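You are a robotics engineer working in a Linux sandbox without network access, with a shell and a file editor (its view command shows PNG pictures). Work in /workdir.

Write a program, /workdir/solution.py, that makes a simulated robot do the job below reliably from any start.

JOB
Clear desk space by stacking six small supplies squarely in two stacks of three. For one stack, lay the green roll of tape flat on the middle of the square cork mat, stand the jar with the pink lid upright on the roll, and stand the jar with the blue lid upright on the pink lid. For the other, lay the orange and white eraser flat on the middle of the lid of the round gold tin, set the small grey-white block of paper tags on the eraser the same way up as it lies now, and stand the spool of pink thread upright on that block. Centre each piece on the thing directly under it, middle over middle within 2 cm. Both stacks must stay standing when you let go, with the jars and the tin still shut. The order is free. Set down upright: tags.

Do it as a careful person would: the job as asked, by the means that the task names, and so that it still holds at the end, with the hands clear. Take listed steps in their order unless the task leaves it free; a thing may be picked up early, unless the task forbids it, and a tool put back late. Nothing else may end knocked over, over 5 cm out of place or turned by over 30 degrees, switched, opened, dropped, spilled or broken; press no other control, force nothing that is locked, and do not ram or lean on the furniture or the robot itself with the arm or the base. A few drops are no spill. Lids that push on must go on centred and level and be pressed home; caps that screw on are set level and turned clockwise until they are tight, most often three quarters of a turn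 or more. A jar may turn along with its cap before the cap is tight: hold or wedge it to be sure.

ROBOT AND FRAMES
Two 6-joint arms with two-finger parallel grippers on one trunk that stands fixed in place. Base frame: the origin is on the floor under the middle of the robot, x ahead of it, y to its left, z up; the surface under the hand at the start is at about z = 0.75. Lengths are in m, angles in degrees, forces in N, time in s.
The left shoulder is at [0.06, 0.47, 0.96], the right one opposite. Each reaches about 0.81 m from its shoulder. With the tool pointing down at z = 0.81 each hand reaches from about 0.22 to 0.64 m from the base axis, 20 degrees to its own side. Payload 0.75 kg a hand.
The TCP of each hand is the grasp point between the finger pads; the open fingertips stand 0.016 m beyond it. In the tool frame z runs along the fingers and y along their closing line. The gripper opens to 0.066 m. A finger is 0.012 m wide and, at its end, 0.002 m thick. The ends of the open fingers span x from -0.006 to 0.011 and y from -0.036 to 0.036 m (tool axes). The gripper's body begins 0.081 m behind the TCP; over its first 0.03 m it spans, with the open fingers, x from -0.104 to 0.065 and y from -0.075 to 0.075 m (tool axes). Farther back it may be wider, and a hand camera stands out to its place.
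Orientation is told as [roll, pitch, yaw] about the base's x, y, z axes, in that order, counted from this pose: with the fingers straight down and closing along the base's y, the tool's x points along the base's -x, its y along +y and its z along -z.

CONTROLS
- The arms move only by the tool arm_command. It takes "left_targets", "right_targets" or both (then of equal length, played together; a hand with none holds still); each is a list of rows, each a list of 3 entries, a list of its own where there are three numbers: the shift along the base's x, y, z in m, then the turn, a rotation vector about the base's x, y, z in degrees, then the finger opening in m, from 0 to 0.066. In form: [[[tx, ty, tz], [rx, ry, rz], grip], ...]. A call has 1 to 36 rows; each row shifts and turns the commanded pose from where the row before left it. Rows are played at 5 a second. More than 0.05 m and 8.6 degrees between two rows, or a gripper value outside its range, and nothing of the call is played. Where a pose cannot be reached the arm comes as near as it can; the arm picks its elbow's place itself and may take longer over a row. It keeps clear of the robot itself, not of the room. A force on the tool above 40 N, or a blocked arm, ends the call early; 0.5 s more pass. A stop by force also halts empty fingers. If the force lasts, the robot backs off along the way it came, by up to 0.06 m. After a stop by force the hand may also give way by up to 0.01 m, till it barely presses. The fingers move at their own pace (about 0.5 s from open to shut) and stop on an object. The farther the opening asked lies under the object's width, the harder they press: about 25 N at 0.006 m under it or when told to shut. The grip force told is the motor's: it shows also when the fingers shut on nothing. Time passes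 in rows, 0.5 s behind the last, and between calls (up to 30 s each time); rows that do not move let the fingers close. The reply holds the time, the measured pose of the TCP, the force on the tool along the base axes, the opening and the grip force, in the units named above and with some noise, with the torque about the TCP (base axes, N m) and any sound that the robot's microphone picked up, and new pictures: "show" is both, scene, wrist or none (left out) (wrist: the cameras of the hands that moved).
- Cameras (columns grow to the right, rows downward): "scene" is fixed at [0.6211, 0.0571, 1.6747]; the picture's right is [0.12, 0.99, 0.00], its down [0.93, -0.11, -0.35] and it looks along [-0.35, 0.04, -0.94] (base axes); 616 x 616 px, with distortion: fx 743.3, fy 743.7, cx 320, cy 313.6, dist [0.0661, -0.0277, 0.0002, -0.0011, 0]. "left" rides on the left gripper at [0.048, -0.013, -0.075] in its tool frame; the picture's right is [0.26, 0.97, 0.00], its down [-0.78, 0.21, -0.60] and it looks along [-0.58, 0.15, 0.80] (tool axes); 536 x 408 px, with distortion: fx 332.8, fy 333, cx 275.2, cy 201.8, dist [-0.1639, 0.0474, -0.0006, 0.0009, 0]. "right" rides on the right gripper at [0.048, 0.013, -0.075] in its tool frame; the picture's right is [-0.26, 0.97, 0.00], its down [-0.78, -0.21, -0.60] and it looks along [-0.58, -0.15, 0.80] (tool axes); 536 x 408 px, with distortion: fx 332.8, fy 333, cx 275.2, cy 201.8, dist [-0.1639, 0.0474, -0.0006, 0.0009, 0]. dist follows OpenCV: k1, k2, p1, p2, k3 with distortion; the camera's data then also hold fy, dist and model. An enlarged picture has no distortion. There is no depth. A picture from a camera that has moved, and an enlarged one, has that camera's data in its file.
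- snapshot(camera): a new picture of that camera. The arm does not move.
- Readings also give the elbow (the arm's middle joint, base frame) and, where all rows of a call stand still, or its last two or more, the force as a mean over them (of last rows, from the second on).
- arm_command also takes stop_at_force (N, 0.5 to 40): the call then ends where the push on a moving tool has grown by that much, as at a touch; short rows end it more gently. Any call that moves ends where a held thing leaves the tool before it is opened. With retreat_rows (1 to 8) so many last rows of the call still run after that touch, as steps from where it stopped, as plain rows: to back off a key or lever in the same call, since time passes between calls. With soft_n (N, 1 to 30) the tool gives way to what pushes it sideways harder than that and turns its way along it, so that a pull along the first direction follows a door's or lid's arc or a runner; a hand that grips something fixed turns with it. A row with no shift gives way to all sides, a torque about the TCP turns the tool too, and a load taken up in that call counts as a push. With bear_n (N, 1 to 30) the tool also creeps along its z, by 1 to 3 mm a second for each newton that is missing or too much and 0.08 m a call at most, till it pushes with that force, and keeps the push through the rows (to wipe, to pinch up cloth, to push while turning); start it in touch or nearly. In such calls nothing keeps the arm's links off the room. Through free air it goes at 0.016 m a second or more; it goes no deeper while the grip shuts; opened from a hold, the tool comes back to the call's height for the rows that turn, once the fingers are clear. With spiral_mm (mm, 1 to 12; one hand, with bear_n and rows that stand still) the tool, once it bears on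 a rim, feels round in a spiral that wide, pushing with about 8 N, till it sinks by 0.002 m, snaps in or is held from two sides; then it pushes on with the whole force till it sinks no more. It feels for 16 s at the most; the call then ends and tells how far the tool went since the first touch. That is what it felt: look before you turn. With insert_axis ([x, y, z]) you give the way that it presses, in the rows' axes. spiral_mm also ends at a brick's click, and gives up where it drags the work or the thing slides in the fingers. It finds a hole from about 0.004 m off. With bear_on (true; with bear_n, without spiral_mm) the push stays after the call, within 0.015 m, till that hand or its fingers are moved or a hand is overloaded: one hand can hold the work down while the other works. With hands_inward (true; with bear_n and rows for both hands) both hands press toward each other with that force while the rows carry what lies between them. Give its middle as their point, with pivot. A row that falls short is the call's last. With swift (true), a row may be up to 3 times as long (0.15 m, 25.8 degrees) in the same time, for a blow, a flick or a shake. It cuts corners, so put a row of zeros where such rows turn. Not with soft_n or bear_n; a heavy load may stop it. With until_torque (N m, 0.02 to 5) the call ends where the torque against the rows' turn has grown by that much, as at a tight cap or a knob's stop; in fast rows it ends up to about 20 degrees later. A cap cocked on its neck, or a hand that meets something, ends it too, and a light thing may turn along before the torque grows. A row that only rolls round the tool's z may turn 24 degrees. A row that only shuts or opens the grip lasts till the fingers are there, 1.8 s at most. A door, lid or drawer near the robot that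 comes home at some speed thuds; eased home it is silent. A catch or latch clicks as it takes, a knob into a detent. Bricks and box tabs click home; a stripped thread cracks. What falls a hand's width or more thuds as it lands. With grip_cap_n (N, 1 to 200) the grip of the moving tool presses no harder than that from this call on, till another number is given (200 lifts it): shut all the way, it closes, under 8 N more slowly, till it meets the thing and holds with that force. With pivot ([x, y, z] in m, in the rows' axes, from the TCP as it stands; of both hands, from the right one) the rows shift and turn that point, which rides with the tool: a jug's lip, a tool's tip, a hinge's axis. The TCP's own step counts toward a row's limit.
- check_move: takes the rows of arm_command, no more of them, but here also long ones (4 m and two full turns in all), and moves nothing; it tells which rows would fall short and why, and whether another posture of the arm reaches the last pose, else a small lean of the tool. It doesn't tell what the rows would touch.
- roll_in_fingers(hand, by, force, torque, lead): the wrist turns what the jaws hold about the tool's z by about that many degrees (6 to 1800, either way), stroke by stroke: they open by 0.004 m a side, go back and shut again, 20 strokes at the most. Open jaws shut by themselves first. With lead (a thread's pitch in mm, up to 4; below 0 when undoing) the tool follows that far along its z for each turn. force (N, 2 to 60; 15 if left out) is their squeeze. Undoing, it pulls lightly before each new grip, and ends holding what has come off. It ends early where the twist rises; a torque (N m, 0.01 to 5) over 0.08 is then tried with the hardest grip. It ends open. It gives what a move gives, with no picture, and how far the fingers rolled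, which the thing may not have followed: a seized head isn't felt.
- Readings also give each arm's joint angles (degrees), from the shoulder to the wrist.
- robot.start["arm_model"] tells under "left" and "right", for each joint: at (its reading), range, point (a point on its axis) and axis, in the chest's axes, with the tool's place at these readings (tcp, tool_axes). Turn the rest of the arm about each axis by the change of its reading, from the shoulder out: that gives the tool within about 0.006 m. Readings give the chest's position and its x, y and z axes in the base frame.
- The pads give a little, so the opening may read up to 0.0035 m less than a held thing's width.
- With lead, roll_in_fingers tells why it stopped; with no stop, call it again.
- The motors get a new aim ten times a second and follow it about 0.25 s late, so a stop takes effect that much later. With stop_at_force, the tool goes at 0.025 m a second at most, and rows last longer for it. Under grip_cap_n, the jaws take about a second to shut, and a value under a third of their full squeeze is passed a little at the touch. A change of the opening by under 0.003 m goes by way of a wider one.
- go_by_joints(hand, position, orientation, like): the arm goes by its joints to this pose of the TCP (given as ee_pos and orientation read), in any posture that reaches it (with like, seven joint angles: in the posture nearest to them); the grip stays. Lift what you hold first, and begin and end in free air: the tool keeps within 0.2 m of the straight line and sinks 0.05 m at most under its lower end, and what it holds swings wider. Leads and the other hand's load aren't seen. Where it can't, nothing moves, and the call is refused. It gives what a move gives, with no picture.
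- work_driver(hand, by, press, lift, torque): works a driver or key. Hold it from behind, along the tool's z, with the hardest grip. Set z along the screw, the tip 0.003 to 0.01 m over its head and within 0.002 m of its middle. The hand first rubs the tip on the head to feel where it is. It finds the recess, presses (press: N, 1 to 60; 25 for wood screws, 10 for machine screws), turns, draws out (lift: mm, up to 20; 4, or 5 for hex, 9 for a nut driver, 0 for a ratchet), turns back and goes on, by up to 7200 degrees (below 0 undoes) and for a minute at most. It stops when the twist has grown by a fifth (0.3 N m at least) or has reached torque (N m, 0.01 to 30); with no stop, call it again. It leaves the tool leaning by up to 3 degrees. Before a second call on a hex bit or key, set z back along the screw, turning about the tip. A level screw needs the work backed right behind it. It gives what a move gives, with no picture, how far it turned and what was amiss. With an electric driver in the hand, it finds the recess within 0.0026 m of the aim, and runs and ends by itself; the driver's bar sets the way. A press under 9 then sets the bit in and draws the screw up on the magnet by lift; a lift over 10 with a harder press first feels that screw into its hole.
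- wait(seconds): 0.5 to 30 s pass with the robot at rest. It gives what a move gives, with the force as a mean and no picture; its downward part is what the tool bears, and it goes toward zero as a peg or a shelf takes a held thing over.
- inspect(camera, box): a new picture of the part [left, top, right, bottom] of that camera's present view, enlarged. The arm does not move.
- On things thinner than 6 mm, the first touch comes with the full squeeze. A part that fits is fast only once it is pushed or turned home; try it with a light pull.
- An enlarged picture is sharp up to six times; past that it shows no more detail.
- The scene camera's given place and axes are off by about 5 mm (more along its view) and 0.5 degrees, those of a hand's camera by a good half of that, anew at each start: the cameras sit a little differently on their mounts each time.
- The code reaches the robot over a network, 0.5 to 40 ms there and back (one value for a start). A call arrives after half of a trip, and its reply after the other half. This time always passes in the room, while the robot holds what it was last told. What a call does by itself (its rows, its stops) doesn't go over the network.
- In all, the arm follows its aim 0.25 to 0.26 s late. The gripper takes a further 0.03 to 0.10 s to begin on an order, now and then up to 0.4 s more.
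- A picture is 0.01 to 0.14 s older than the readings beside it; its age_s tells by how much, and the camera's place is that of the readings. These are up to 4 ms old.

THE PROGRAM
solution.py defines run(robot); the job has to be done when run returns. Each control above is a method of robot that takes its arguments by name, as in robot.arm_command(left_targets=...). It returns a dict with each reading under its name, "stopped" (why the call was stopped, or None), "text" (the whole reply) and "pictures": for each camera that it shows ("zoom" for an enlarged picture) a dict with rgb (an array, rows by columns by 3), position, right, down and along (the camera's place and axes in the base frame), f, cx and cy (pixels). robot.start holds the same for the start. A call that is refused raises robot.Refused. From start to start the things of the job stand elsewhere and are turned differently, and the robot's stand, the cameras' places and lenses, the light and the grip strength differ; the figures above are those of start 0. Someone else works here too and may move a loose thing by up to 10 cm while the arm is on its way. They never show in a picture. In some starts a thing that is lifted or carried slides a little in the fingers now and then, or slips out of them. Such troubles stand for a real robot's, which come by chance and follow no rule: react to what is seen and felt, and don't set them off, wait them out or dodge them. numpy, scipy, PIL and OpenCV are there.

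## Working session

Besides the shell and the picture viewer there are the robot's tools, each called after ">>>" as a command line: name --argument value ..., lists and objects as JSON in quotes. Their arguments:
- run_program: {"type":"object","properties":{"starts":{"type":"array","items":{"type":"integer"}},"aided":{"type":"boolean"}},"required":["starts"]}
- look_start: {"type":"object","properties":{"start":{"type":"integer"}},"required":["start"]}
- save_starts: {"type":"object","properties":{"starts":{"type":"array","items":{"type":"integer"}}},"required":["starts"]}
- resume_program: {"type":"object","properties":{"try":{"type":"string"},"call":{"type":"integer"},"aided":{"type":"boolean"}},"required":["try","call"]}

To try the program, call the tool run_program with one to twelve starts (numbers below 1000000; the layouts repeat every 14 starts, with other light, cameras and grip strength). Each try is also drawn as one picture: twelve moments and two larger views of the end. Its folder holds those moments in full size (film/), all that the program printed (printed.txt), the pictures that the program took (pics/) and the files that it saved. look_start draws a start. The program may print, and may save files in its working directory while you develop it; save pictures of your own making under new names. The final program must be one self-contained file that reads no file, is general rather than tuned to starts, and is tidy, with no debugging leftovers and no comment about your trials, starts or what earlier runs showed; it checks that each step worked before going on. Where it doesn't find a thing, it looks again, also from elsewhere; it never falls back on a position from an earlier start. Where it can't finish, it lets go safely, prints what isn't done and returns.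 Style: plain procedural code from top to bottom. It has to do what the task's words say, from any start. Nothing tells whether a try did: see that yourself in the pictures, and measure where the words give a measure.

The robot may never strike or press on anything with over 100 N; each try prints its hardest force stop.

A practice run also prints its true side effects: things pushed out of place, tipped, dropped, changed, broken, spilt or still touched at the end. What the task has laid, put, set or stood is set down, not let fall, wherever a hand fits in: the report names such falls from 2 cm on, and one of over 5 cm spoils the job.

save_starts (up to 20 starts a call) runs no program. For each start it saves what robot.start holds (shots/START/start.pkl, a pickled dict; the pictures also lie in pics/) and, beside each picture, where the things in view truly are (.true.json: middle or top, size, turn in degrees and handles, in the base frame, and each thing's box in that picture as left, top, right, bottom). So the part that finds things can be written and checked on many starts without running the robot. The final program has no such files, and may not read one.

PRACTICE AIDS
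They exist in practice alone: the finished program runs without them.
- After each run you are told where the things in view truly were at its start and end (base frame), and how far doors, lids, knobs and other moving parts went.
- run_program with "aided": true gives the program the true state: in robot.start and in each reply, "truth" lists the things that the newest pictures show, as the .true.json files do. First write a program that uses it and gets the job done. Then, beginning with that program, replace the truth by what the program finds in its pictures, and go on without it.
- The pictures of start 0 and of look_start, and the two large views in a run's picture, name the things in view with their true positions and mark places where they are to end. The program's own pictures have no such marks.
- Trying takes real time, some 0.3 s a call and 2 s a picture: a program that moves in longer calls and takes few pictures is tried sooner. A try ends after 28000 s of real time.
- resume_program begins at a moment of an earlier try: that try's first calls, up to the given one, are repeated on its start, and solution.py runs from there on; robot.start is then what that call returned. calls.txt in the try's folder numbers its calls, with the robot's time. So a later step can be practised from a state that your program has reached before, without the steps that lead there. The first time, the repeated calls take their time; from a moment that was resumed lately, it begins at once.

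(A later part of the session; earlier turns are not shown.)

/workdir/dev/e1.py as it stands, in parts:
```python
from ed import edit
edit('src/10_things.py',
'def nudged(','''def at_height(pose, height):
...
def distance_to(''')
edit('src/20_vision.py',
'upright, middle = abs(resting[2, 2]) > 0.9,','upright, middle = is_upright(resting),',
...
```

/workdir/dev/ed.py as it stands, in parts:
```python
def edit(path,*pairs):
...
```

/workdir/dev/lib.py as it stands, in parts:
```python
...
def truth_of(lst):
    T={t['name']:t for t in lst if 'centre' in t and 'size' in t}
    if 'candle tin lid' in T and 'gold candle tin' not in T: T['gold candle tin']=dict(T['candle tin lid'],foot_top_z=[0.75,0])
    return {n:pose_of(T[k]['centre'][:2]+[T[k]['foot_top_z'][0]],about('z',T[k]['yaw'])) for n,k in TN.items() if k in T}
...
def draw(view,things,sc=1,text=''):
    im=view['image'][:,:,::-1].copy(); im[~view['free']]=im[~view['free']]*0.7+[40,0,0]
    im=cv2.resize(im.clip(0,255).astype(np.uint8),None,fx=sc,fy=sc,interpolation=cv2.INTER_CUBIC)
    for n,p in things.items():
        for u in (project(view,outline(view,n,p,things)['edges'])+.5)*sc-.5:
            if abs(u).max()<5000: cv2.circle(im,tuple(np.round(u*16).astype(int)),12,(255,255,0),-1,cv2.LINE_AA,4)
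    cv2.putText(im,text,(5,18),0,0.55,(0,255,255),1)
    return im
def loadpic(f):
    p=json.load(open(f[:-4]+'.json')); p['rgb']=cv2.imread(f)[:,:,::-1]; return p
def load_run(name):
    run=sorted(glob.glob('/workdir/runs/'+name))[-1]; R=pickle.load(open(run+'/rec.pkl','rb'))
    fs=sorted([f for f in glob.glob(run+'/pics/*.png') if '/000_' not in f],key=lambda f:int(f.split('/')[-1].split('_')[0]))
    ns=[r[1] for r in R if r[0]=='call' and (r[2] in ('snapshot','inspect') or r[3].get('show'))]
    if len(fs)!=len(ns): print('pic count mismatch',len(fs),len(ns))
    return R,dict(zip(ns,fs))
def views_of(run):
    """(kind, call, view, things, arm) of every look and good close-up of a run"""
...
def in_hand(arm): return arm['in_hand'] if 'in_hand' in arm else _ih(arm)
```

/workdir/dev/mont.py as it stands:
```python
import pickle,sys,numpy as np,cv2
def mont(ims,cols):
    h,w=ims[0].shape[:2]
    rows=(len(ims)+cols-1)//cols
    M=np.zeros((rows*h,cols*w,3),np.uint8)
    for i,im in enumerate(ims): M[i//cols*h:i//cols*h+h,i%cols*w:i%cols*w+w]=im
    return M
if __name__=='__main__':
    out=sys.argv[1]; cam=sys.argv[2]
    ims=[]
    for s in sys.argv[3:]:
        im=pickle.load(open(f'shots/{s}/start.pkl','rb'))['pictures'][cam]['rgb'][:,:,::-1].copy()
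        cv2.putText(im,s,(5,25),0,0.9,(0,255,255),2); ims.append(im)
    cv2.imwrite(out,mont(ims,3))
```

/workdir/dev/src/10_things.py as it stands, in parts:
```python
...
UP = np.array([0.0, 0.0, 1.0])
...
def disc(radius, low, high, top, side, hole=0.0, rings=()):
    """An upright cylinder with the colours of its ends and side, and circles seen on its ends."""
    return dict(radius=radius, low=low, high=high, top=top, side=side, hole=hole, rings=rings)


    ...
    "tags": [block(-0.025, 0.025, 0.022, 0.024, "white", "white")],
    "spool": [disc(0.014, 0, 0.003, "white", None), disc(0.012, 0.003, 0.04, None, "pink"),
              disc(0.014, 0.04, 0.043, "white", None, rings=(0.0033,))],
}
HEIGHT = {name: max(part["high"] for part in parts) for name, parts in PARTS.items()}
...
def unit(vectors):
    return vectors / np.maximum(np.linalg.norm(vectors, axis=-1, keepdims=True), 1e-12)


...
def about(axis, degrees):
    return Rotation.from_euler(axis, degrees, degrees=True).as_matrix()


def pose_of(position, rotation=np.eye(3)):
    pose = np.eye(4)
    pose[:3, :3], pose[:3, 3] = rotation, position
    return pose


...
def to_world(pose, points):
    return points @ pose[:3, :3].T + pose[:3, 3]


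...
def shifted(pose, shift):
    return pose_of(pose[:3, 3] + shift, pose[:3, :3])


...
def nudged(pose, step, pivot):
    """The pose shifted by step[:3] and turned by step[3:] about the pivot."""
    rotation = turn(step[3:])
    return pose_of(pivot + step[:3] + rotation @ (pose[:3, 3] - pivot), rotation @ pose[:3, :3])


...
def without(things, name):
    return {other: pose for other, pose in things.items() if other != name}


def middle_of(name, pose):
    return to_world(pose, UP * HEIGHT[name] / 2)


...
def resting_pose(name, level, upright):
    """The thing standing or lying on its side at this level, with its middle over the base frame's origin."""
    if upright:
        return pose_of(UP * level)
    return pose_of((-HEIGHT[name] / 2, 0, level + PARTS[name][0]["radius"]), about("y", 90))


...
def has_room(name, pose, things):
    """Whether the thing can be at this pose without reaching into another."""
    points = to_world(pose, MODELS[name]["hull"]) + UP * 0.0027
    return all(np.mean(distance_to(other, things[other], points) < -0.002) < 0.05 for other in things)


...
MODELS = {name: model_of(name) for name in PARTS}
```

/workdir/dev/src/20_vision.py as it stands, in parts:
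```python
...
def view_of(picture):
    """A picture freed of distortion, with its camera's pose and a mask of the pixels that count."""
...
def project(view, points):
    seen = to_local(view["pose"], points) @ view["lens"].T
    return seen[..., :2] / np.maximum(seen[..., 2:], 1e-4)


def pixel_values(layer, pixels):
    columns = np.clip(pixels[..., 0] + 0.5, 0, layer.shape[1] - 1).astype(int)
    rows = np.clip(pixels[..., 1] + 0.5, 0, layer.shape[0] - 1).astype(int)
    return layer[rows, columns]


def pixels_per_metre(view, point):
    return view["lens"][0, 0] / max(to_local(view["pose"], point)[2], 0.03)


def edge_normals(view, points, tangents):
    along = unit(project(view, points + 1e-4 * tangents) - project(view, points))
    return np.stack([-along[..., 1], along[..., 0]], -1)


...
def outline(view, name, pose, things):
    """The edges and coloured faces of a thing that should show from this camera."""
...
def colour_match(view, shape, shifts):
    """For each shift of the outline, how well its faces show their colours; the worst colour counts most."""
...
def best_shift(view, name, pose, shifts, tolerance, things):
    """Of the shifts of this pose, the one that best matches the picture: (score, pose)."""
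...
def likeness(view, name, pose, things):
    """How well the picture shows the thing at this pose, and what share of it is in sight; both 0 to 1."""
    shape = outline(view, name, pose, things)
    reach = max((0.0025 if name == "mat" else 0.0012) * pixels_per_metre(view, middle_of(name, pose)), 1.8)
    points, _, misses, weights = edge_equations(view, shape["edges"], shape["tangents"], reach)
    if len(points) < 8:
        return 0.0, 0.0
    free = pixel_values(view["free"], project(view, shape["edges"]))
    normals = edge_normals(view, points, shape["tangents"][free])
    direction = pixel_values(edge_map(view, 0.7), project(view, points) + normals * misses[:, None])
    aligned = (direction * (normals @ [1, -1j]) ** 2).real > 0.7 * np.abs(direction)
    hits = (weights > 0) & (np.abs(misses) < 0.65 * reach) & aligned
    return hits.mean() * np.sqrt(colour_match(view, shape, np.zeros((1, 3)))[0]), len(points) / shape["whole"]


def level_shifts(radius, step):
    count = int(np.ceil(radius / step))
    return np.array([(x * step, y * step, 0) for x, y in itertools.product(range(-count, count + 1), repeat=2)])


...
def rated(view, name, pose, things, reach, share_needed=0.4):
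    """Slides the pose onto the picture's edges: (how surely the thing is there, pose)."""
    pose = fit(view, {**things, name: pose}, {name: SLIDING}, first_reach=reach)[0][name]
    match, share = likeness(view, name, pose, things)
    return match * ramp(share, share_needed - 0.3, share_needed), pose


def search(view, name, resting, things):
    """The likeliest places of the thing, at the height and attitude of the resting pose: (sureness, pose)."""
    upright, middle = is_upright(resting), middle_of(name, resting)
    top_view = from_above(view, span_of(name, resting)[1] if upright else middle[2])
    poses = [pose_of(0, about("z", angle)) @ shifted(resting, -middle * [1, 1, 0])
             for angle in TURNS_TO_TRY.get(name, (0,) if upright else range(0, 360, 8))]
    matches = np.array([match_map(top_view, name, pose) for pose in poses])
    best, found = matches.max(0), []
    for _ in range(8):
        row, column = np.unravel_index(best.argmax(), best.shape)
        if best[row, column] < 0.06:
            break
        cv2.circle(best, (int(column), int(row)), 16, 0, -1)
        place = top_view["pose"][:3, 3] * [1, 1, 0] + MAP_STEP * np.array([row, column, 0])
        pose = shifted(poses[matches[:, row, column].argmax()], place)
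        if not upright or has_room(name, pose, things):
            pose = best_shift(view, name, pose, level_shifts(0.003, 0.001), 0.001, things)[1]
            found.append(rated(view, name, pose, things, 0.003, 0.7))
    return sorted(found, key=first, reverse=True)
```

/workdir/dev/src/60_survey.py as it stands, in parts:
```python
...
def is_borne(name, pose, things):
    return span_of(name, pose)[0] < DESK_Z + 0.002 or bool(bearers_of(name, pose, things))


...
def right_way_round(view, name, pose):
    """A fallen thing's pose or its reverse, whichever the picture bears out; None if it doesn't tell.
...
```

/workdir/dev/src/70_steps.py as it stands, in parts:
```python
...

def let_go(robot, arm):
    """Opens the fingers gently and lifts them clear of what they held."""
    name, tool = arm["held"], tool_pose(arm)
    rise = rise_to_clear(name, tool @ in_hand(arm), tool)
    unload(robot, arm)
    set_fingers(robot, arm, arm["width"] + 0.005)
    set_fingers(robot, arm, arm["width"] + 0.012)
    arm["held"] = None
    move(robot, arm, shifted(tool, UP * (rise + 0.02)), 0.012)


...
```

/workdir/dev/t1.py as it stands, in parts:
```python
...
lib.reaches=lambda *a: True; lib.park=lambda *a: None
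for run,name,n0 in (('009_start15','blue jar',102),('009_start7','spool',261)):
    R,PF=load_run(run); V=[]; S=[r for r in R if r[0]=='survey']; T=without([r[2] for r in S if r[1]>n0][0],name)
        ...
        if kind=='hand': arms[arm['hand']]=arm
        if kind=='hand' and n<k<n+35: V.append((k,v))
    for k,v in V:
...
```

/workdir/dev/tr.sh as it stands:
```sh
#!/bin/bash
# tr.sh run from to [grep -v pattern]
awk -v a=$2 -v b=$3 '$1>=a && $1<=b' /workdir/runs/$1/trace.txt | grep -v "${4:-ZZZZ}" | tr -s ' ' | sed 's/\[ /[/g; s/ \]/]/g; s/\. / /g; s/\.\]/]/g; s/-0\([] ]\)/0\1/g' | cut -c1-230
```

```bash
cd /workdir/dev && ./tr.sh 010_start15 122 166 'fingers' | cut -c1-260
```

```text
122 183.1 mv l [280 530 1050][0 0 0] miss [-1.6 -0.9 1][0.1 -0.1 -0.2] F [0.9, -2.8, -10.3] 
124 183.1 plan eraser right [255.1 -71.5 771.1][0 -10 88.4] [432.9 -68.4 804.6][0 -10 60] 0.041999999999999996
125 188.9 mv r [254.8 -82 880][0 -10 88.4] miss [2.1 0.5 1][0.5 -0.1 -0.1] F [-6.6, -12.5, -0.3] 
126 189.9 mv r [254.8 -82 849.2][0 -10 88.4] miss [-0.6 0.4 1.1][0 0.1 0.3] F [2.4, 3.0, 6.7] 
127 190.6 LOOK r corr [1.7 -0.5 1][0 0.1 0.1] mat:0.68[0.6 -1.1] tin:0.70[-0.2 1.1] eras:0.91[-0.4 -0.6] tags:0.94[-0.2 -0.1] spoo:0.64[-1.5 0.2] tape:0.77[1.5 0.7] 0.6s
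127 190.6 spot eraser True 0.90 0.91 [0 0.1 0][0 0 0.2]
128 193.5 mv r [254.7 -72.1 790.1][0 -10 89.8] miss [-1.6 -1.5 0.1][-0.2 0.1 0] F [-4.1, -9.5, 5.2] 
129 194.2 mv r [254.7 -72.1 790.1][0 -10 89.8] miss [0.5 0.2 -0.4][0 0 0.3] F [-7.0, -11.7, 3.4] 
130 194.9 LOOK r corr [-0.1 0.3 -0.5][0 0 0] mat:0.86[-0.3 -0.3] eras:0.89[0 -0.5] tags:0.86[0.1 -0.3] spoo:0.54[0.4 1] 0.5s
130 194.9 spot eraser True 0.89 1.00 [0 0.2 0][0 0 0]
131 196.6 mv r [254.7 -72.4 771.1][0 -10 89.7] miss [-0.1 -0.9 0.5][0.2 0.1 -0.1] F [2.1, 4.1, 5.0] 
132 197.4 LOOK r corr [0 0.1 -0.2][0 -0.1 0] mat:0.72[-0.2 -0.3] eras:0.89[-0.1 -0.1] tags:0.84[0 0] spoo:0.64[0.1 0.4] 0.5s
132 197.4 spot eraser True 0.90 1.00 [0 0.2 0][0 0 0]
134 199.9 spot eraser True 0.84 0.70 [0 0 0][0 0 0.1]
134 199.9 pick ok
135 201.3 mv r [254.6 -73.9 790.7][0.1 -10.1 89.7] miss [-0.1 -1.9 -1][-0.4 0.1 -0.3] F [-1.5, -2.1, -9.4] 
136 202.0 LOOK r corr [-0.1 -0.2 0.4][0 0.1 0] mat:0.68[0 0] tags:0.89[0.3 0] spoo:0.49[0.1 0.5] HELD [0 0 0][0 0 0] 1.1s
137 204.2 mv r [254.7 -75.5 800][0.2 -9.6 89.4] miss [-0.3 -0.1 0.1][0.1 0 0] F [-0.6, -2.7, -9.4] 
138 206.5 mv r [382.2 -19.7 824.2][0.1 -10.1 60.1] miss [-0.4 -1.6 -3.1][-0.4 0.4 -0.1] F [-3.5, -4.0, 2.9] 
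139 207.2 LOOK r corr [0.6 0.3 -0.7][0 -0.1 0] tin:0.90[-0.4 -0.2] HELD [0 0 0][0 0 0] 0.7s
139 207.2 spot tin True 0.87 0.87 [0.1 0 0][0 0 0.3]
140 209.3 mv r [431.9 -69.9 824.2][0.1 -10.1 60.3] miss [-0.5 -0.1 -0.3][0.1 0.1 -0.1] F [15.1, 15.2, -5.3] 
141 210.0 LOOK r corr [-0.2 0.2 -0.1][0 0 0] tin:0.86[0.2 -0.1] HELD [0 0 0][0 0 0] 0.6s
142 211.6 mv r [432.1 -70.1 811.2][0.1 -10.1 60.3] miss [0.5 0.8 -0.2][0.2 -0.2 -0.1] F [2.2, 3.8, 4.1] 
143 212.3 LOOK r corr [0 0 0.2][0 0 0] tin:0.85[-0.1 0] HELD [0 0 0][0 0 0] 0.8s
144 213.8 mv r [432 -70.1 808.8][0.1 -10.1 60.4] miss [-0.3 -1.6 -3.3][-0.4 0.2 0.3] F [-9.3, -7.7, 1.5] 
145 214.6 mv r [432 -70.1 803.6][0.1 -10.1 60.4] miss [0.3 -0.2 0.7][0 0.1 -0.3] F [4.2, 3.4, 6.8] 
146 215.3 mv r [432 -70.1 802.3][0.1 -10.1 60.4] miss [0.5 0 2][0.1 0.1 -0.1] F [2.1, 2.2, 7.7] 
147 216.0 mv r [432 -70.1 802.3][0.1 -10.1 60.4] miss [0.8 0.3 1.8][0.2 -0.1 0] F [3.1, 2.8, 11.4] 
147 216.0 lower_to_touch ok
151 220.2 mv r [432.8 -69.8 831.6][0.1 -10.3 60.3] miss [0.6 0.2 2.1][-0.1 0 0] F [-1.1, -2.2, -8.4] 
152 221.1 mv r [431.6 -72.6 853.3][0 -10.2 60.4] miss [0.3 1.8 2.5][0.6 -0.2 0] F [13.0, 14.8, -4.3] 
153 221.9 LOOK r corr [-0.2 -0.1 -0.1][0 0 0] tin:0.96[0.3 0.2] eras:0.11[0 0] 0.5s
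153 221.9 spot eraser False 0.11 0.90 [0 0 0][0 0 0]
153 221.9 place FAILED
153 221.9 TRANSFER eraser FAILED [-0.2 -1.3 33.5]
153 221.9 SURVEY
154 224.1 mv r [431.5 -71.1 950][0 -10.7 60.4] miss [0.3 -1 0.2][-0.1 0.1 -0.4] F [-1.4, -0.7, -9.2] 
155 230.1 mv r [280 -530 1050][0 0 0] miss [-1.7 1.4 0.7][-0.1 -0.5 0.2] F [1.4, 0.2, -8.2] 
157 230.1 close_up blue jar 0.88 [444.9 231.6 854][0 0 -59.9]
158 230.1 close_up mat 0.93 [442.1 232.4 750][0 0 0]
159 230.1 close_up spool 0.95 [293.8 232.9 750][0 0 0]
160 230.1 close_up tags 0.99 [325.8 -101 750][0 0 90.2]
161 230.1 close_up eraser 0.10 [433.8 -68.2 783.5][0 0 60]
162 230.1 close_up tin 0.83 [432.5 -68.6 750][0 0 0.8]
163 230.1 close_up eraser 0.23 [501.5 292.1 755.5][0 0 6.5]
164 230.1 close_up eraser 0.88 [433.3 -69.7 783.5][0 0 -119.7]
164 230.1 SURVEY missing []
164 230.1 TRANSFER tags
166 230.1 plan tags right [325.8 -102 776][0 -20 90.2] [432.8 -70.5 821.5][0 -20 60.3] 0.041999999999999996
```

```bash
cd /workdir/dev && cat ed.py && python3 - <<'E'
from ed import edit
edit('src/70_steps.py', '''    let_go(robot, arm)
    things[name] = goal
''','''    let_go(robot, arm)
    things[name] = tool @ in_hand(arm)
''')
E
cat > t2.py <<'E'
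from lib import *
ims=[]
for run,name,n0 in (('009_start15','blue jar',102),('009_start7','spool',261)):
    R,PF=load_run(run); V=[]; S=[r for r in R if r[0]=='survey']; T=without([r[2] for r in S if r[1]>n0][0],name)
    n=[r[1] for r in R if r[0]=='call' and r[2]=='snapshot' and r[1]>n0][0]; V.append((n,view_of(loadpic(PF[n]))))
    for kind,k,v,TT,arm in views_of(run):
        if n<k<n+35: V.append((k,v))
    P=None
    for k,v in V:
        t=time.time()
        if P is not None and not pixel_values(v['free'],project(v,middle_of(name,P))): continue
        f=[]
        for lv in (0.75,0.7555): f+=[x for x in search(v,name,resting_pose(name,lv,False),T) if is_borne(name,x[1],T)]
        f=sorted(f,key=first,reverse=True)
        if not f: continue
        s,p=f[0]; q=right_way_round(v,name,p)
        if P is None: P=p
        sh=outline(v,name,p,T)
        print(k,['%.2f'%x[0] for x in f[:3]],middle_of(name,p)*1000,p[:3,2],None if q is None else q[:3,2],'col %.2f'%colour_match(v,sh,np.zeros((1,3)))[0],'%.1fs'%(time.time()-t))
        c=project(v,middle_of(name,p)); r=0.06*pixels_per_metre(v,middle_of(name,p)); sc=150/r
        im=draw(v,{name:p},sc); im=cv2.getRectSubPix(im,(300,300),tuple(map(float,c*sc))); cv2.putText(im,'%d %.2f'%(k,s),(5,18),0,0.55,(0,255,255),1); ims.append(im)
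while len(ims)%5: ims.append(ims[0]*0)
cv2.imwrite('a.png',np.vstack([np.hstack(ims[i:i+5]) for i in range(0,len(ims),5)]))
E
python3 t2.py
```

```text
def edit(path,*pairs):
    p='/workdir/dev/'+path; s=open(p).read()
    for a,b in zip(pairs[::2],pairs[1::2]):
        if isinstance(a,tuple):
            i=s.index(a[0]); j=s.index(a[1],i) if a[1] else len(s); s=s[:i]+b+s[j:]
        else:
            assert s.count(a)==1,(path,s.count(a),a); s=s.replace(a,b)
    open(p,'w').write(s)
103 ['0.61', '0.61', '0.37'] [354.83  30.02 774.  ] [0.23 0.97 0.  ] [-0.23 -0.97 -0.  ] col 1.00 6.7s
114 ['0.59', '0.27', '0.27'] [369.16  82.   774.  ] [-0.28 -0.96  0.  ] [-0.28 -0.96  0.  ] col 1.00 6.3s
116 ['0.23', '0.22', '0.19'] [339.75  43.98 774.  ] [ 1.   -0.07  0.  ] [ 1.   -0.07  0.  ] col 0.75 6.7s
118 ['0.41', '0.25', '0.22'] [357.   80.5 774. ] [ 0.14 -0.99  0.  ] [ 0.14 -0.99  0.  ] col 0.90 6.6s
122 ['0.16', '0.15', '0.15'] [323.05  56.41 774.  ] [1.   0.03 0.  ] [-1.   -0.03 -0.  ] col 0.93 7.4s
127 ['0.24', '0.18', '0.17'] [351.92  18.87 774.  ] [0.23 0.97 0.  ] [-0.23 -0.97 -0.  ] col 0.45 7.9s
129 ['0.21', '0.21', '0.18'] [377.66  71.   774.  ] [-0.75 -0.66  0.  ] [-0.75 -0.66  0.  ] col 0.72 8.0s
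131 ['0.51', '0.48', '0.21'] [354.04  29.87 774.  ] [0.23 0.97 0.  ] [-0.23 -0.97 -0.  ] col 0.91 6.2s
263 ['0.66', '0.22', '0.17'] [ 323.65 -232.39  764.  ] [0.5  0.87 0.  ] None col 1.00 5.9s
270 ['0.48'] [ 324.47 -232.5   764.  ] [-0.5  -0.87  0.  ] None col 1.00 5.6s
272 ['0.47'] [ 324.32 -232.52  764.  ] [-0.5  -0.87  0.  ] None col 1.00 5.3s
276 ['0.49'] [ 324.45 -232.52  764.  ] [-0.5  -0.86  0.  ] None col 1.00 5.6s
278 ['0.52', '0.06', '0.04'] [ 329.35 -227.09  764.  ] [-0.5  -0.86  0.  ] None col 1.00 6.1s
282 ['0.42', '0.08', '0.04'] [ 319.17 -226.63  764.  ] [ 0.85 -0.53  0.  ] None col 0.76 6.4s
286 ['0.22', '0.09', '0.06'] [ 324.25 -225.49  764.  ] [0.34 0.94 0.  ] [0.34 0.94 0.  ] col 0.92 5.7s
293 ['0.31', '0.25', '0.16'] [ 492.71 -474.76  764.  ] [1.   0.05 0.  ] None col 0.88 5.7s
295 ['0.14', '0.12', '0.08'] [ 321.97 -212.31  764.  ] [ 1.   -0.01  0.  ] None col 0.54 5.7s
297 ['0.45', '0.18', '0.15'] [ 320.28 -231.27  764.  ] [0.52 0.86 0.  ] [0.52 0.86 0.  ] col 0.59 5.5s
```

View /workdir/dev/a.png

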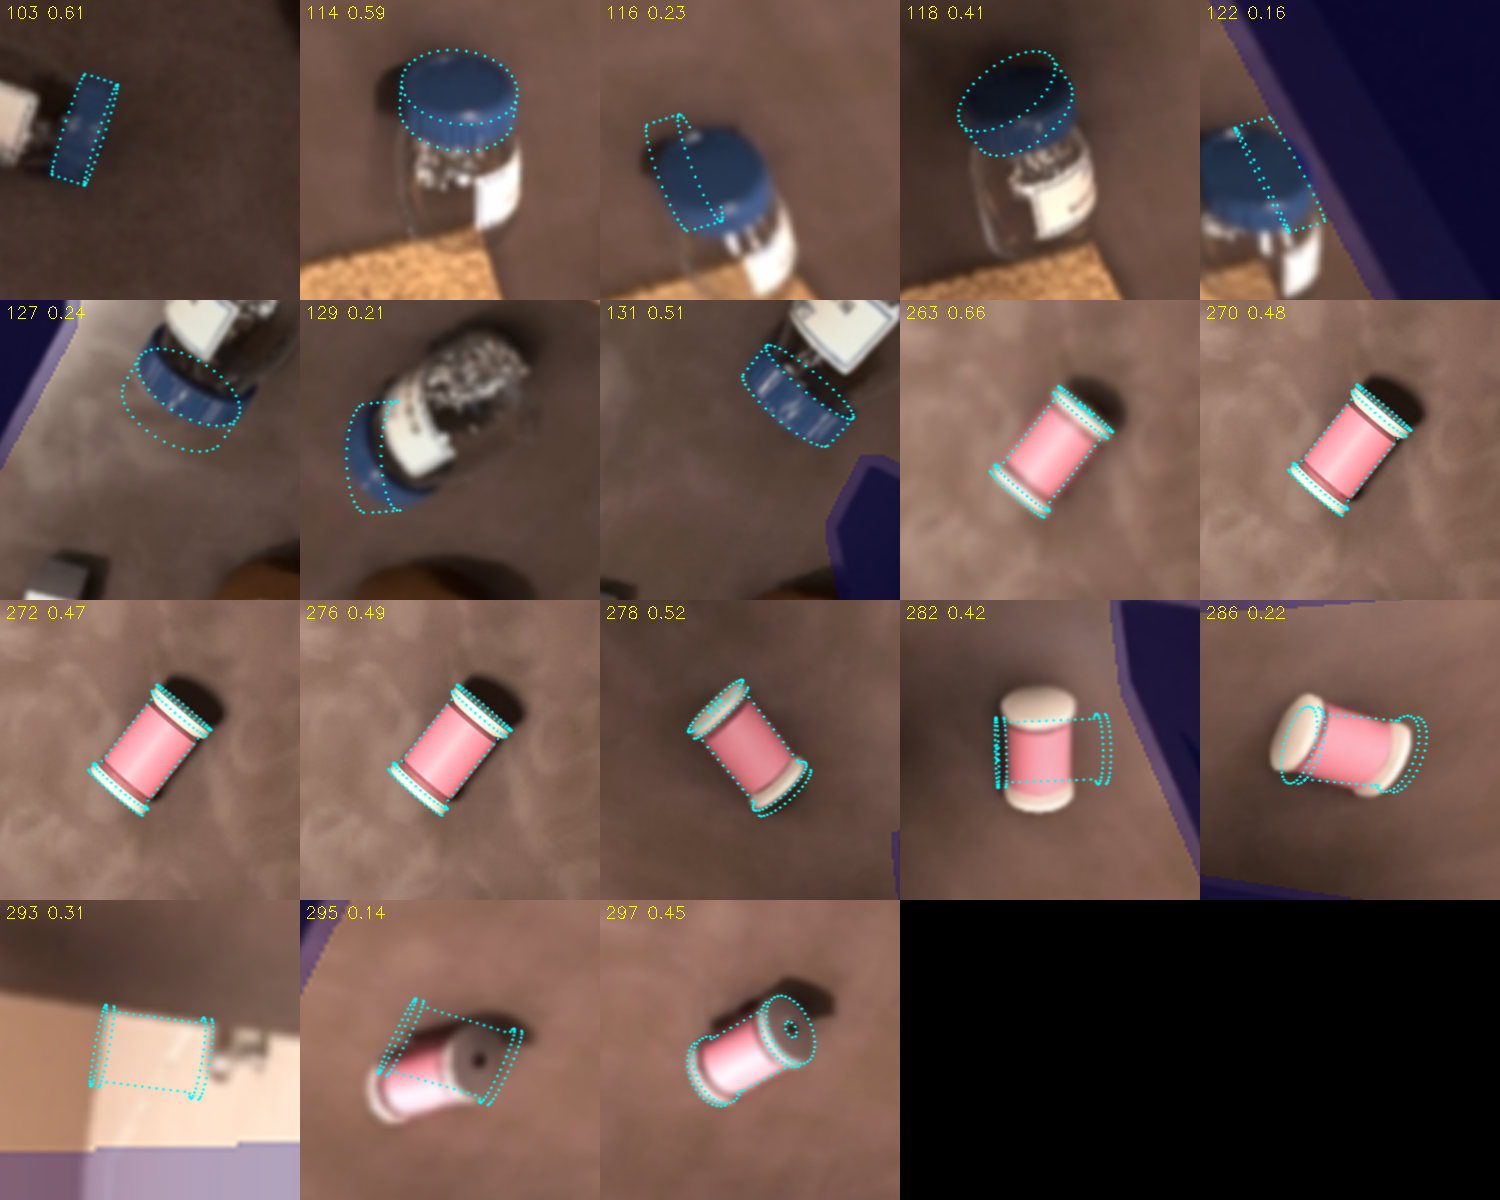

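```bash
cd /workdir/dev && cat > t3.py <<'E'
from lib import *
ims=[]
for run,name,ks,m,h in (('009_start15','blue jar',(103,106,131),(0.358,0.0575),-103),('009_start7','spool',(270,278,297),(0.3245,-0.2325),60)):
    R,PF=load_run(run); V={k:v for kind,k,v,TT,arm in views_of(run) if k in ks}
    for k in ks:
        v=V.get(k) or view_of(loadpic(PF[k]))
        p=pose_of(m+(0,),about('z',h))@resting_pose(name,0.75,False)
        p=best_shift(v,name,p,level_shifts(0.03,0.001),0.001,{})[1]; s,p=rated(v,name,p,{},0.003)
        c=project(v,middle_of(name,p)); r=HEIGHT[name]*0.75*pixels_per_metre(v,middle_of(name,p)); sc=250/r
        im=draw(v,{name:p},sc); im=cv2.getRectSubPix(im,(500,500),tuple(map(float,c*sc))); cv2.putText(im,'%d %.2f'%(k,s),(5,18),0,0.55,(0,255,255),1); ims.append(im)
cv2.imwrite('a.png',np.vstack([np.hstack(ims[i:i+3]) for i in range(0,len(ims),3)]))
E
python3 t3.py
```

```text
(no output)
```

View /workdir/dev/a.png

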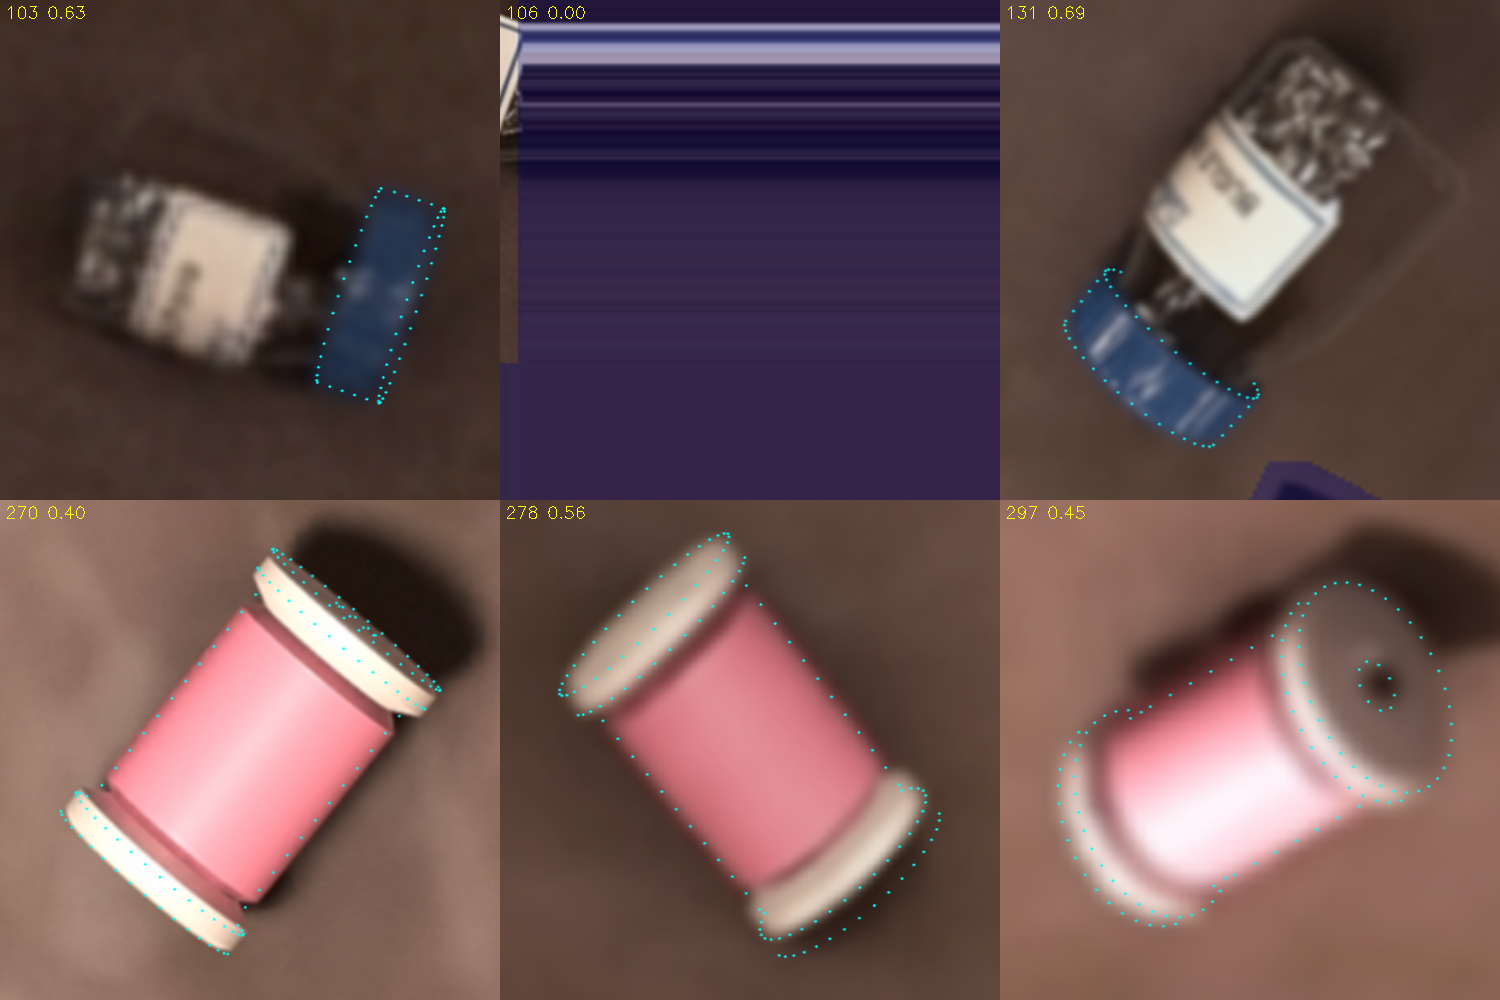

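```bash
cd /workdir/dev && python3 - <<'E'
import json
for t in json.load(open('/workdir/shots/0/pics/000_scene.true.json'))['things']:
    print(t['name'],t.get('size'),t.get('foot_top_z'))
from ed import edit
edit('src/20_vision.py', '''    normals = edge_normals(view, points, shape["tangents"][free])
    direction''','''    normals = edge_normals(view, points, shape["tangents"][free])
    lengths = np.linalg.norm(np.cross(shape["tangents"][free], unit(points - view["pose"][:3, 3])), axis=1)
    direction''',
'''    return hits.mean() * np.sqrt(colour_match(view, shape, np.zeros((1, 3)))[0]), len(points) / shape["whole"]
''','''    colour = colour_match(view, shape, np.zeros((1, 3)))[0]
    return np.average(hits, weights=lengths ** 2 + 0.01) * np.sqrt(colour), len(points) / shape["whole"]
''',
'''        pose = shifted(poses[matches[:, row, column].argmax()], place)
        if not upright or has_room(name, pose, things):
''','''        pose = shifted(poses[matches[:, row, column].argmax()], place)
        if not upright:
            pose = best_heading(view, name, pose, things)
        if not upright or has_room(name, pose, things):
''','''    for _ in range(8):
        row''','''    for _ in range(8 if upright else 2):
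        row''',
'''def search(view''','''def best_heading(view, name, pose, things):
    """A fallen thing's pose, turned about its coloured part and shifted to where it best matches the picture."""
    pivot = to_world(pose, MODELS[name]["faces"][:, 0].mean(0))
    poses = [nudged(pose, np.r_[0, 0, 0, UP * angle], pivot) for angle in np.radians(range(0, 360, 15))]
    return max((best_shift(view, name, each, level_shifts(0.016, 0.0016), 0.0016, things) for each in poses), key=first)[1]


def search(view''')
E
python3 t2.py
```

```text
insulating tape [0.062, 0.062, 0.019] [0.75, 0.769]
cork drying mat [0.14, 0.14] None
pearl bead jar [0.056, 0.056, 0.077] [0.75, 0.827]
bugle bead jar [0.048, 0.048, 0.067] [0.75, 0.817]
pearl bead jar lid [0.053, 0.053, 0.014] [0.816, 0.83]
eraser [0.062, 0.022, 0.012] [0.75, 0.762]
candle tin lid [0.076, 0.074, 0.02] [0.764, 0.784]
price tag pad [0.05, 0.022, 0.024] [0.75, 0.774]
thread spool [0.028, 0.028, 0.043] [0.75, 0.793]
bugle bead jar lid [0.043, 0.043, 0.014] [0.806, 0.82]
gold candle tin [0.07, 0.07, 0.031] [0.75, 0.781]
ring light [0.109, 0.158, 0.411] [0.75, 1.161]
wide glue brush [0.212, 0.027, 0.012] [0.75, 0.762]
cork drying mat [0.15, 0.15, 0.006] [0.75, 0.756]
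ring light key None None
103 ['0.85', '0.84'] [367.39  84.6  774.  ] [-0.22 -0.97  0.  ] [-0.22 -0.97  0.  ] col 0.99 6.1s
114 ['0.54', '0.53'] [371.06  81.45 774.  ] [-0.35 -0.94  0.  ] [-0.35 -0.94  0.  ] col 0.99 6.1s
116 ['0.69', '0.60'] [361.99  81.9  774.  ] [-0.07 -1.    0.  ] [-0.07 -1.    0.  ] col 0.99 6.2s
118 ['0.86', '0.86'] [353.31  27.15 774.  ] [0.24 0.97 0.  ] [-0.24 -0.97 -0.  ] col 1.00 7.0s
122 ['0.50', '0.50'] [350.71  82.74 774.  ] [ 0.39 -0.92  0.  ] [ 0.39 -0.92  0.  ] col 0.97 8.2s
127 ['0.88', '0.88'] [367.75  85.47 774.  ] [-0.23 -0.97  0.  ] [-0.23 -0.97  0.  ] col 0.88 9.5s
129 ['0.98', '0.96'] [366.14  87.32 774.  ] [-0.21 -0.98  0.  ] [-0.21 -0.98  0.  ] col 1.00 8.9s
131 ['0.85', '0.78'] [366.64  84.52 774.  ] [-0.22 -0.98  0.  ] [-0.22 -0.98  0.  ] col 1.00 9.4s
135 ['0.00', '0.00'] [363.43  26.15 774.  ] [-0.73  0.68  0.  ] [-0.73  0.68  0.  ] col 0.60 9.3s
263 ['0.84', '0.13'] [ 323.65 -232.39  764.  ] [0.5  0.87 0.  ] None col 1.00 8.9s
270 ['0.44'] [ 324.43 -232.43  764.  ] [0.5  0.87 0.  ] None col 1.00 8.6s
272 ['0.41'] [ 324.38 -232.42  764.  ] [0.5  0.87 0.  ] None col 1.00 8.1s
276 ['0.52'] [ 324.49 -232.46  764.  ] [0.5  0.87 0.  ] None col 1.00 8.4s
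278 ['0.76', '0.00'] [ 329.36 -227.09  764.  ] [0.5  0.86 0.  ] None col 1.00 9.3s
282 ['0.83', '0.00'] [ 323.38 -229.15  764.  ] [0.5  0.86 0.  ] [0.5  0.86 0.  ] col 0.99 8.4s
286 ['0.67', '0.07'] [ 322.09 -229.42  764.  ] [0.5  0.87 0.  ] [0.5  0.87 0.  ] col 1.00 8.5s
293 ['0.46', '0.38'] [ 492.56 -475.08  764.  ] [-1.   -0.06  0.  ] None col 0.86 9.0s
295 ['0.46', '0.00', '0.00'] [ 322.23 -233.37  764.  ] [-0.51 -0.86  0.  ] [ 0.51  0.86 -0.  ] col 0.61 8.3s
297 ['0.25', '0.21'] [ 444.59 -477.73  764.  ] [ 1.   -0.06  0.  ] None col 0.95 8.8s
```

View /workdir/dev/a.png

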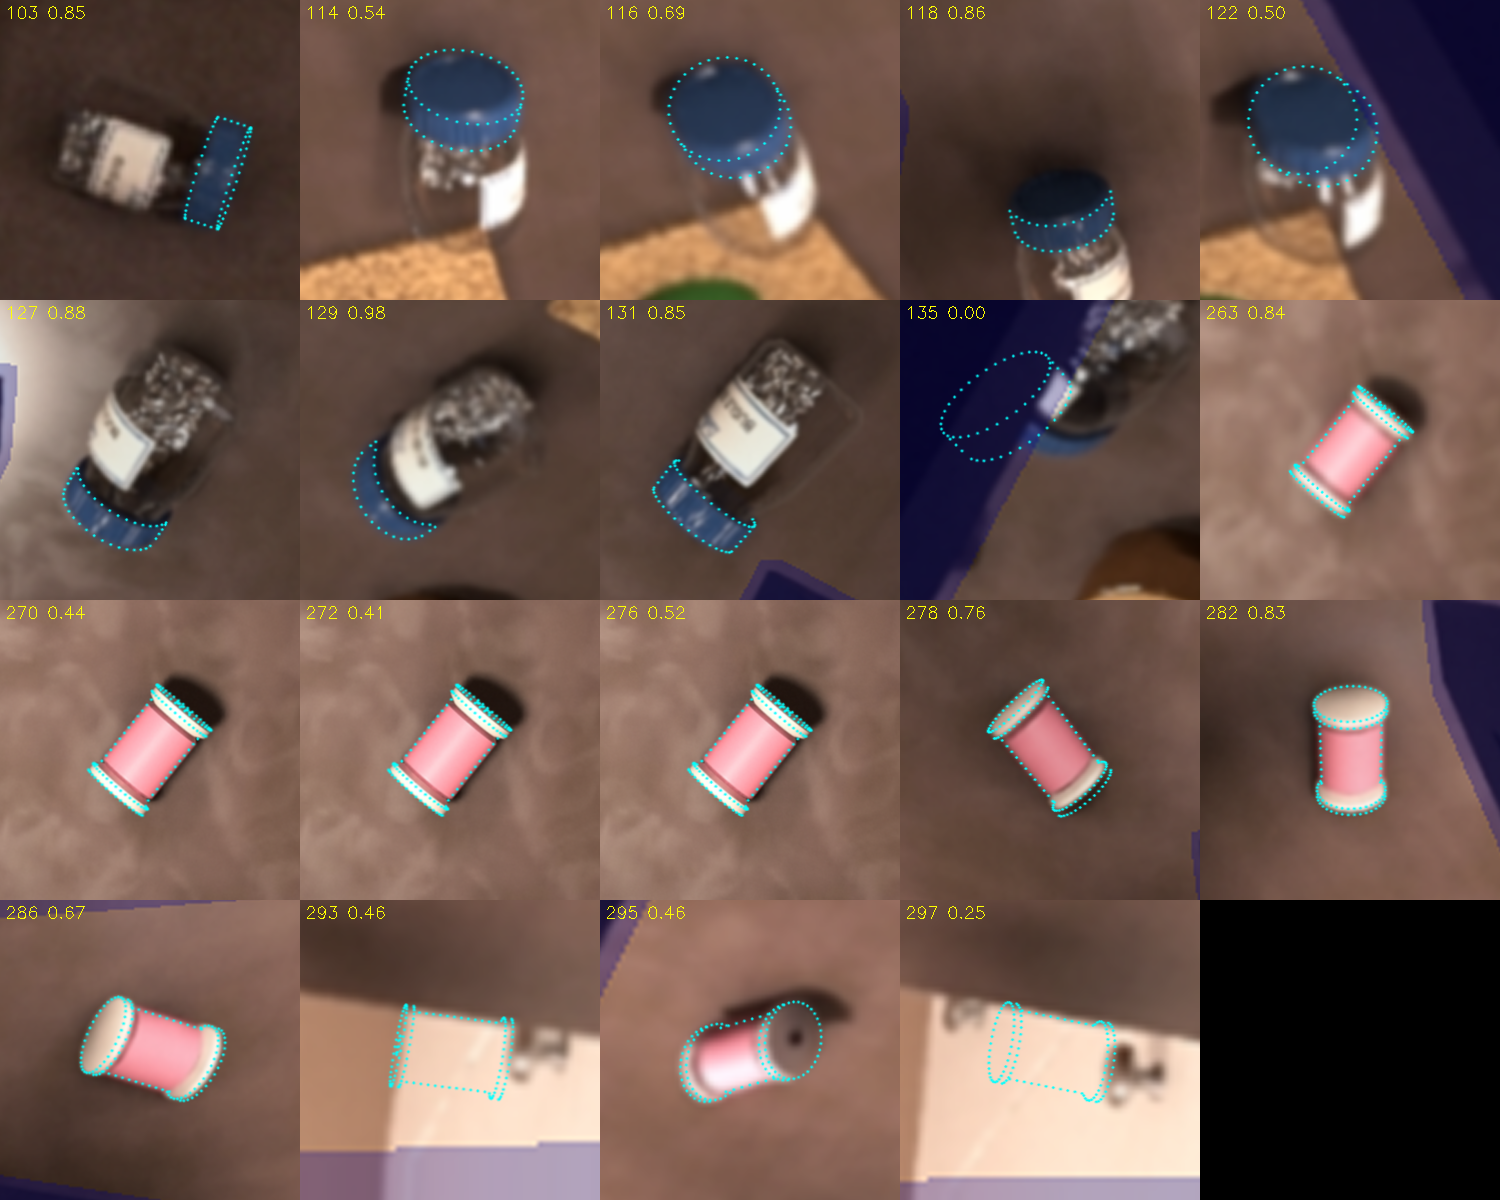

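```bash
cd /workdir/dev && python3 - <<'E'
from ed import edit
edit('src/10_things.py','disc(0.014, 0, 0.003, "white", None), disc(0.012, 0.003, 0.04, None, "pink")','disc(0.014, 0, 0.004, "white", None), disc(0.012, 0.004, 0.039, None, "pink")',
'disc(0.014, 0.04, 0.043,','disc(0.014, 0.039, 0.043,')
E
python3 t3.py; python3 - <<'E'
import re
s=open('t1.py').read()
s=s.replace("if kind=='hand' and n<k<n+35: V.append((k,v))","if k in (270,272,282): V.append((k,v))")
open('t1.py','w').write(s)
E
python3 t1.py
```

```text
103 0.85 (array([367.39,  84.6 , 774.  ]), array([-0.22, -0.97,  0.  ])) 5.5s
[-0.22 -0.97  0.  ] ('left', '[365.  73. 781.][  -0.   35. -103.]', '[428.  37. 797.][ -0. -55.  15.]', array([0., 0., 1.])) 12.2s
[ 0.73 -0.68  0.  ] ('left', '[370.  82. 785.][  0.   0. -43.]', '[278. 397. 785.][  0.   0. -30.]', array([ 0.87, -0.5 ,  0.  ])) 13.3s
[0.96 0.29 0.  ] ('left', '[379.  88. 781.][ 0. 35. 17.]', '[428.  37. 797.][ -0. -55.  15.]', array([0., 0., 1.])) 12.5s
[0.22 0.97 0.  ] ('left', '[369.  93. 784.][   0.  -43. -103.]', '[284. 396. 793.][  0.  47. -15.]', array([0., 0., 1.])) 13.0s
[-0.73  0.68  0.  ] None 12.4s
[-0.96 -0.29  0.  ] ('left', '[359.  82. 784.][  0. -43.  17.]', '[284. 396. 793.][  0.  47. -15.]', array([0., 0., 1.])) 12.0s
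263 0.34 (array([ 323.5 , -230.82,  771.5 ]), array([0., 0., 1.])) 9.8s
270 0.33 (array([ 324.33, -231.37,  771.5 ]), array([0., 0., 1.])) 10.1s
272 0.33 (array([ 324.  , -231.39,  771.5 ]), array([0., 0., 1.])) 10.3s
282 0.77 (array([ 323.3 , -229.38,  764.  ]), array([0.5 , 0.86, 0.  ])) 10.2s
[0.5  0.86 0.  ] ('right', '[ 325. -226.  775.][ 0.  0. 60.]', '[ 257. -167.  775.][ 0.  0. 60.]', array([0.5 , 0.87, 0.  ])) 11.7s
[-0.5   0.87  0.  ] ('right', '[ 317. -219.  771.][  0.  35. 120.]', '[260.  65. 784.][  0. -55. 135.]', array([0., 0., 1.])) 12.2s
[-1.  0.  0.] None 12.2s
[-0.5  -0.86  0.  ] None 11.6s
[ 0.5  -0.87  0.  ] ('right', '[ 329. -240.  771.][  0.  35. -60.]', '[260.  65. 784.][  0. -55. 135.]', array([0., 0., 1.])) 11.9s
[ 1. -0.  0.] ('right', '[ 336. -229.  771.][ 0. 35. -0.]', '[260.  65. 784.][  0. -55. 135.]', array([0., 0., 1.])) 12.2s
```

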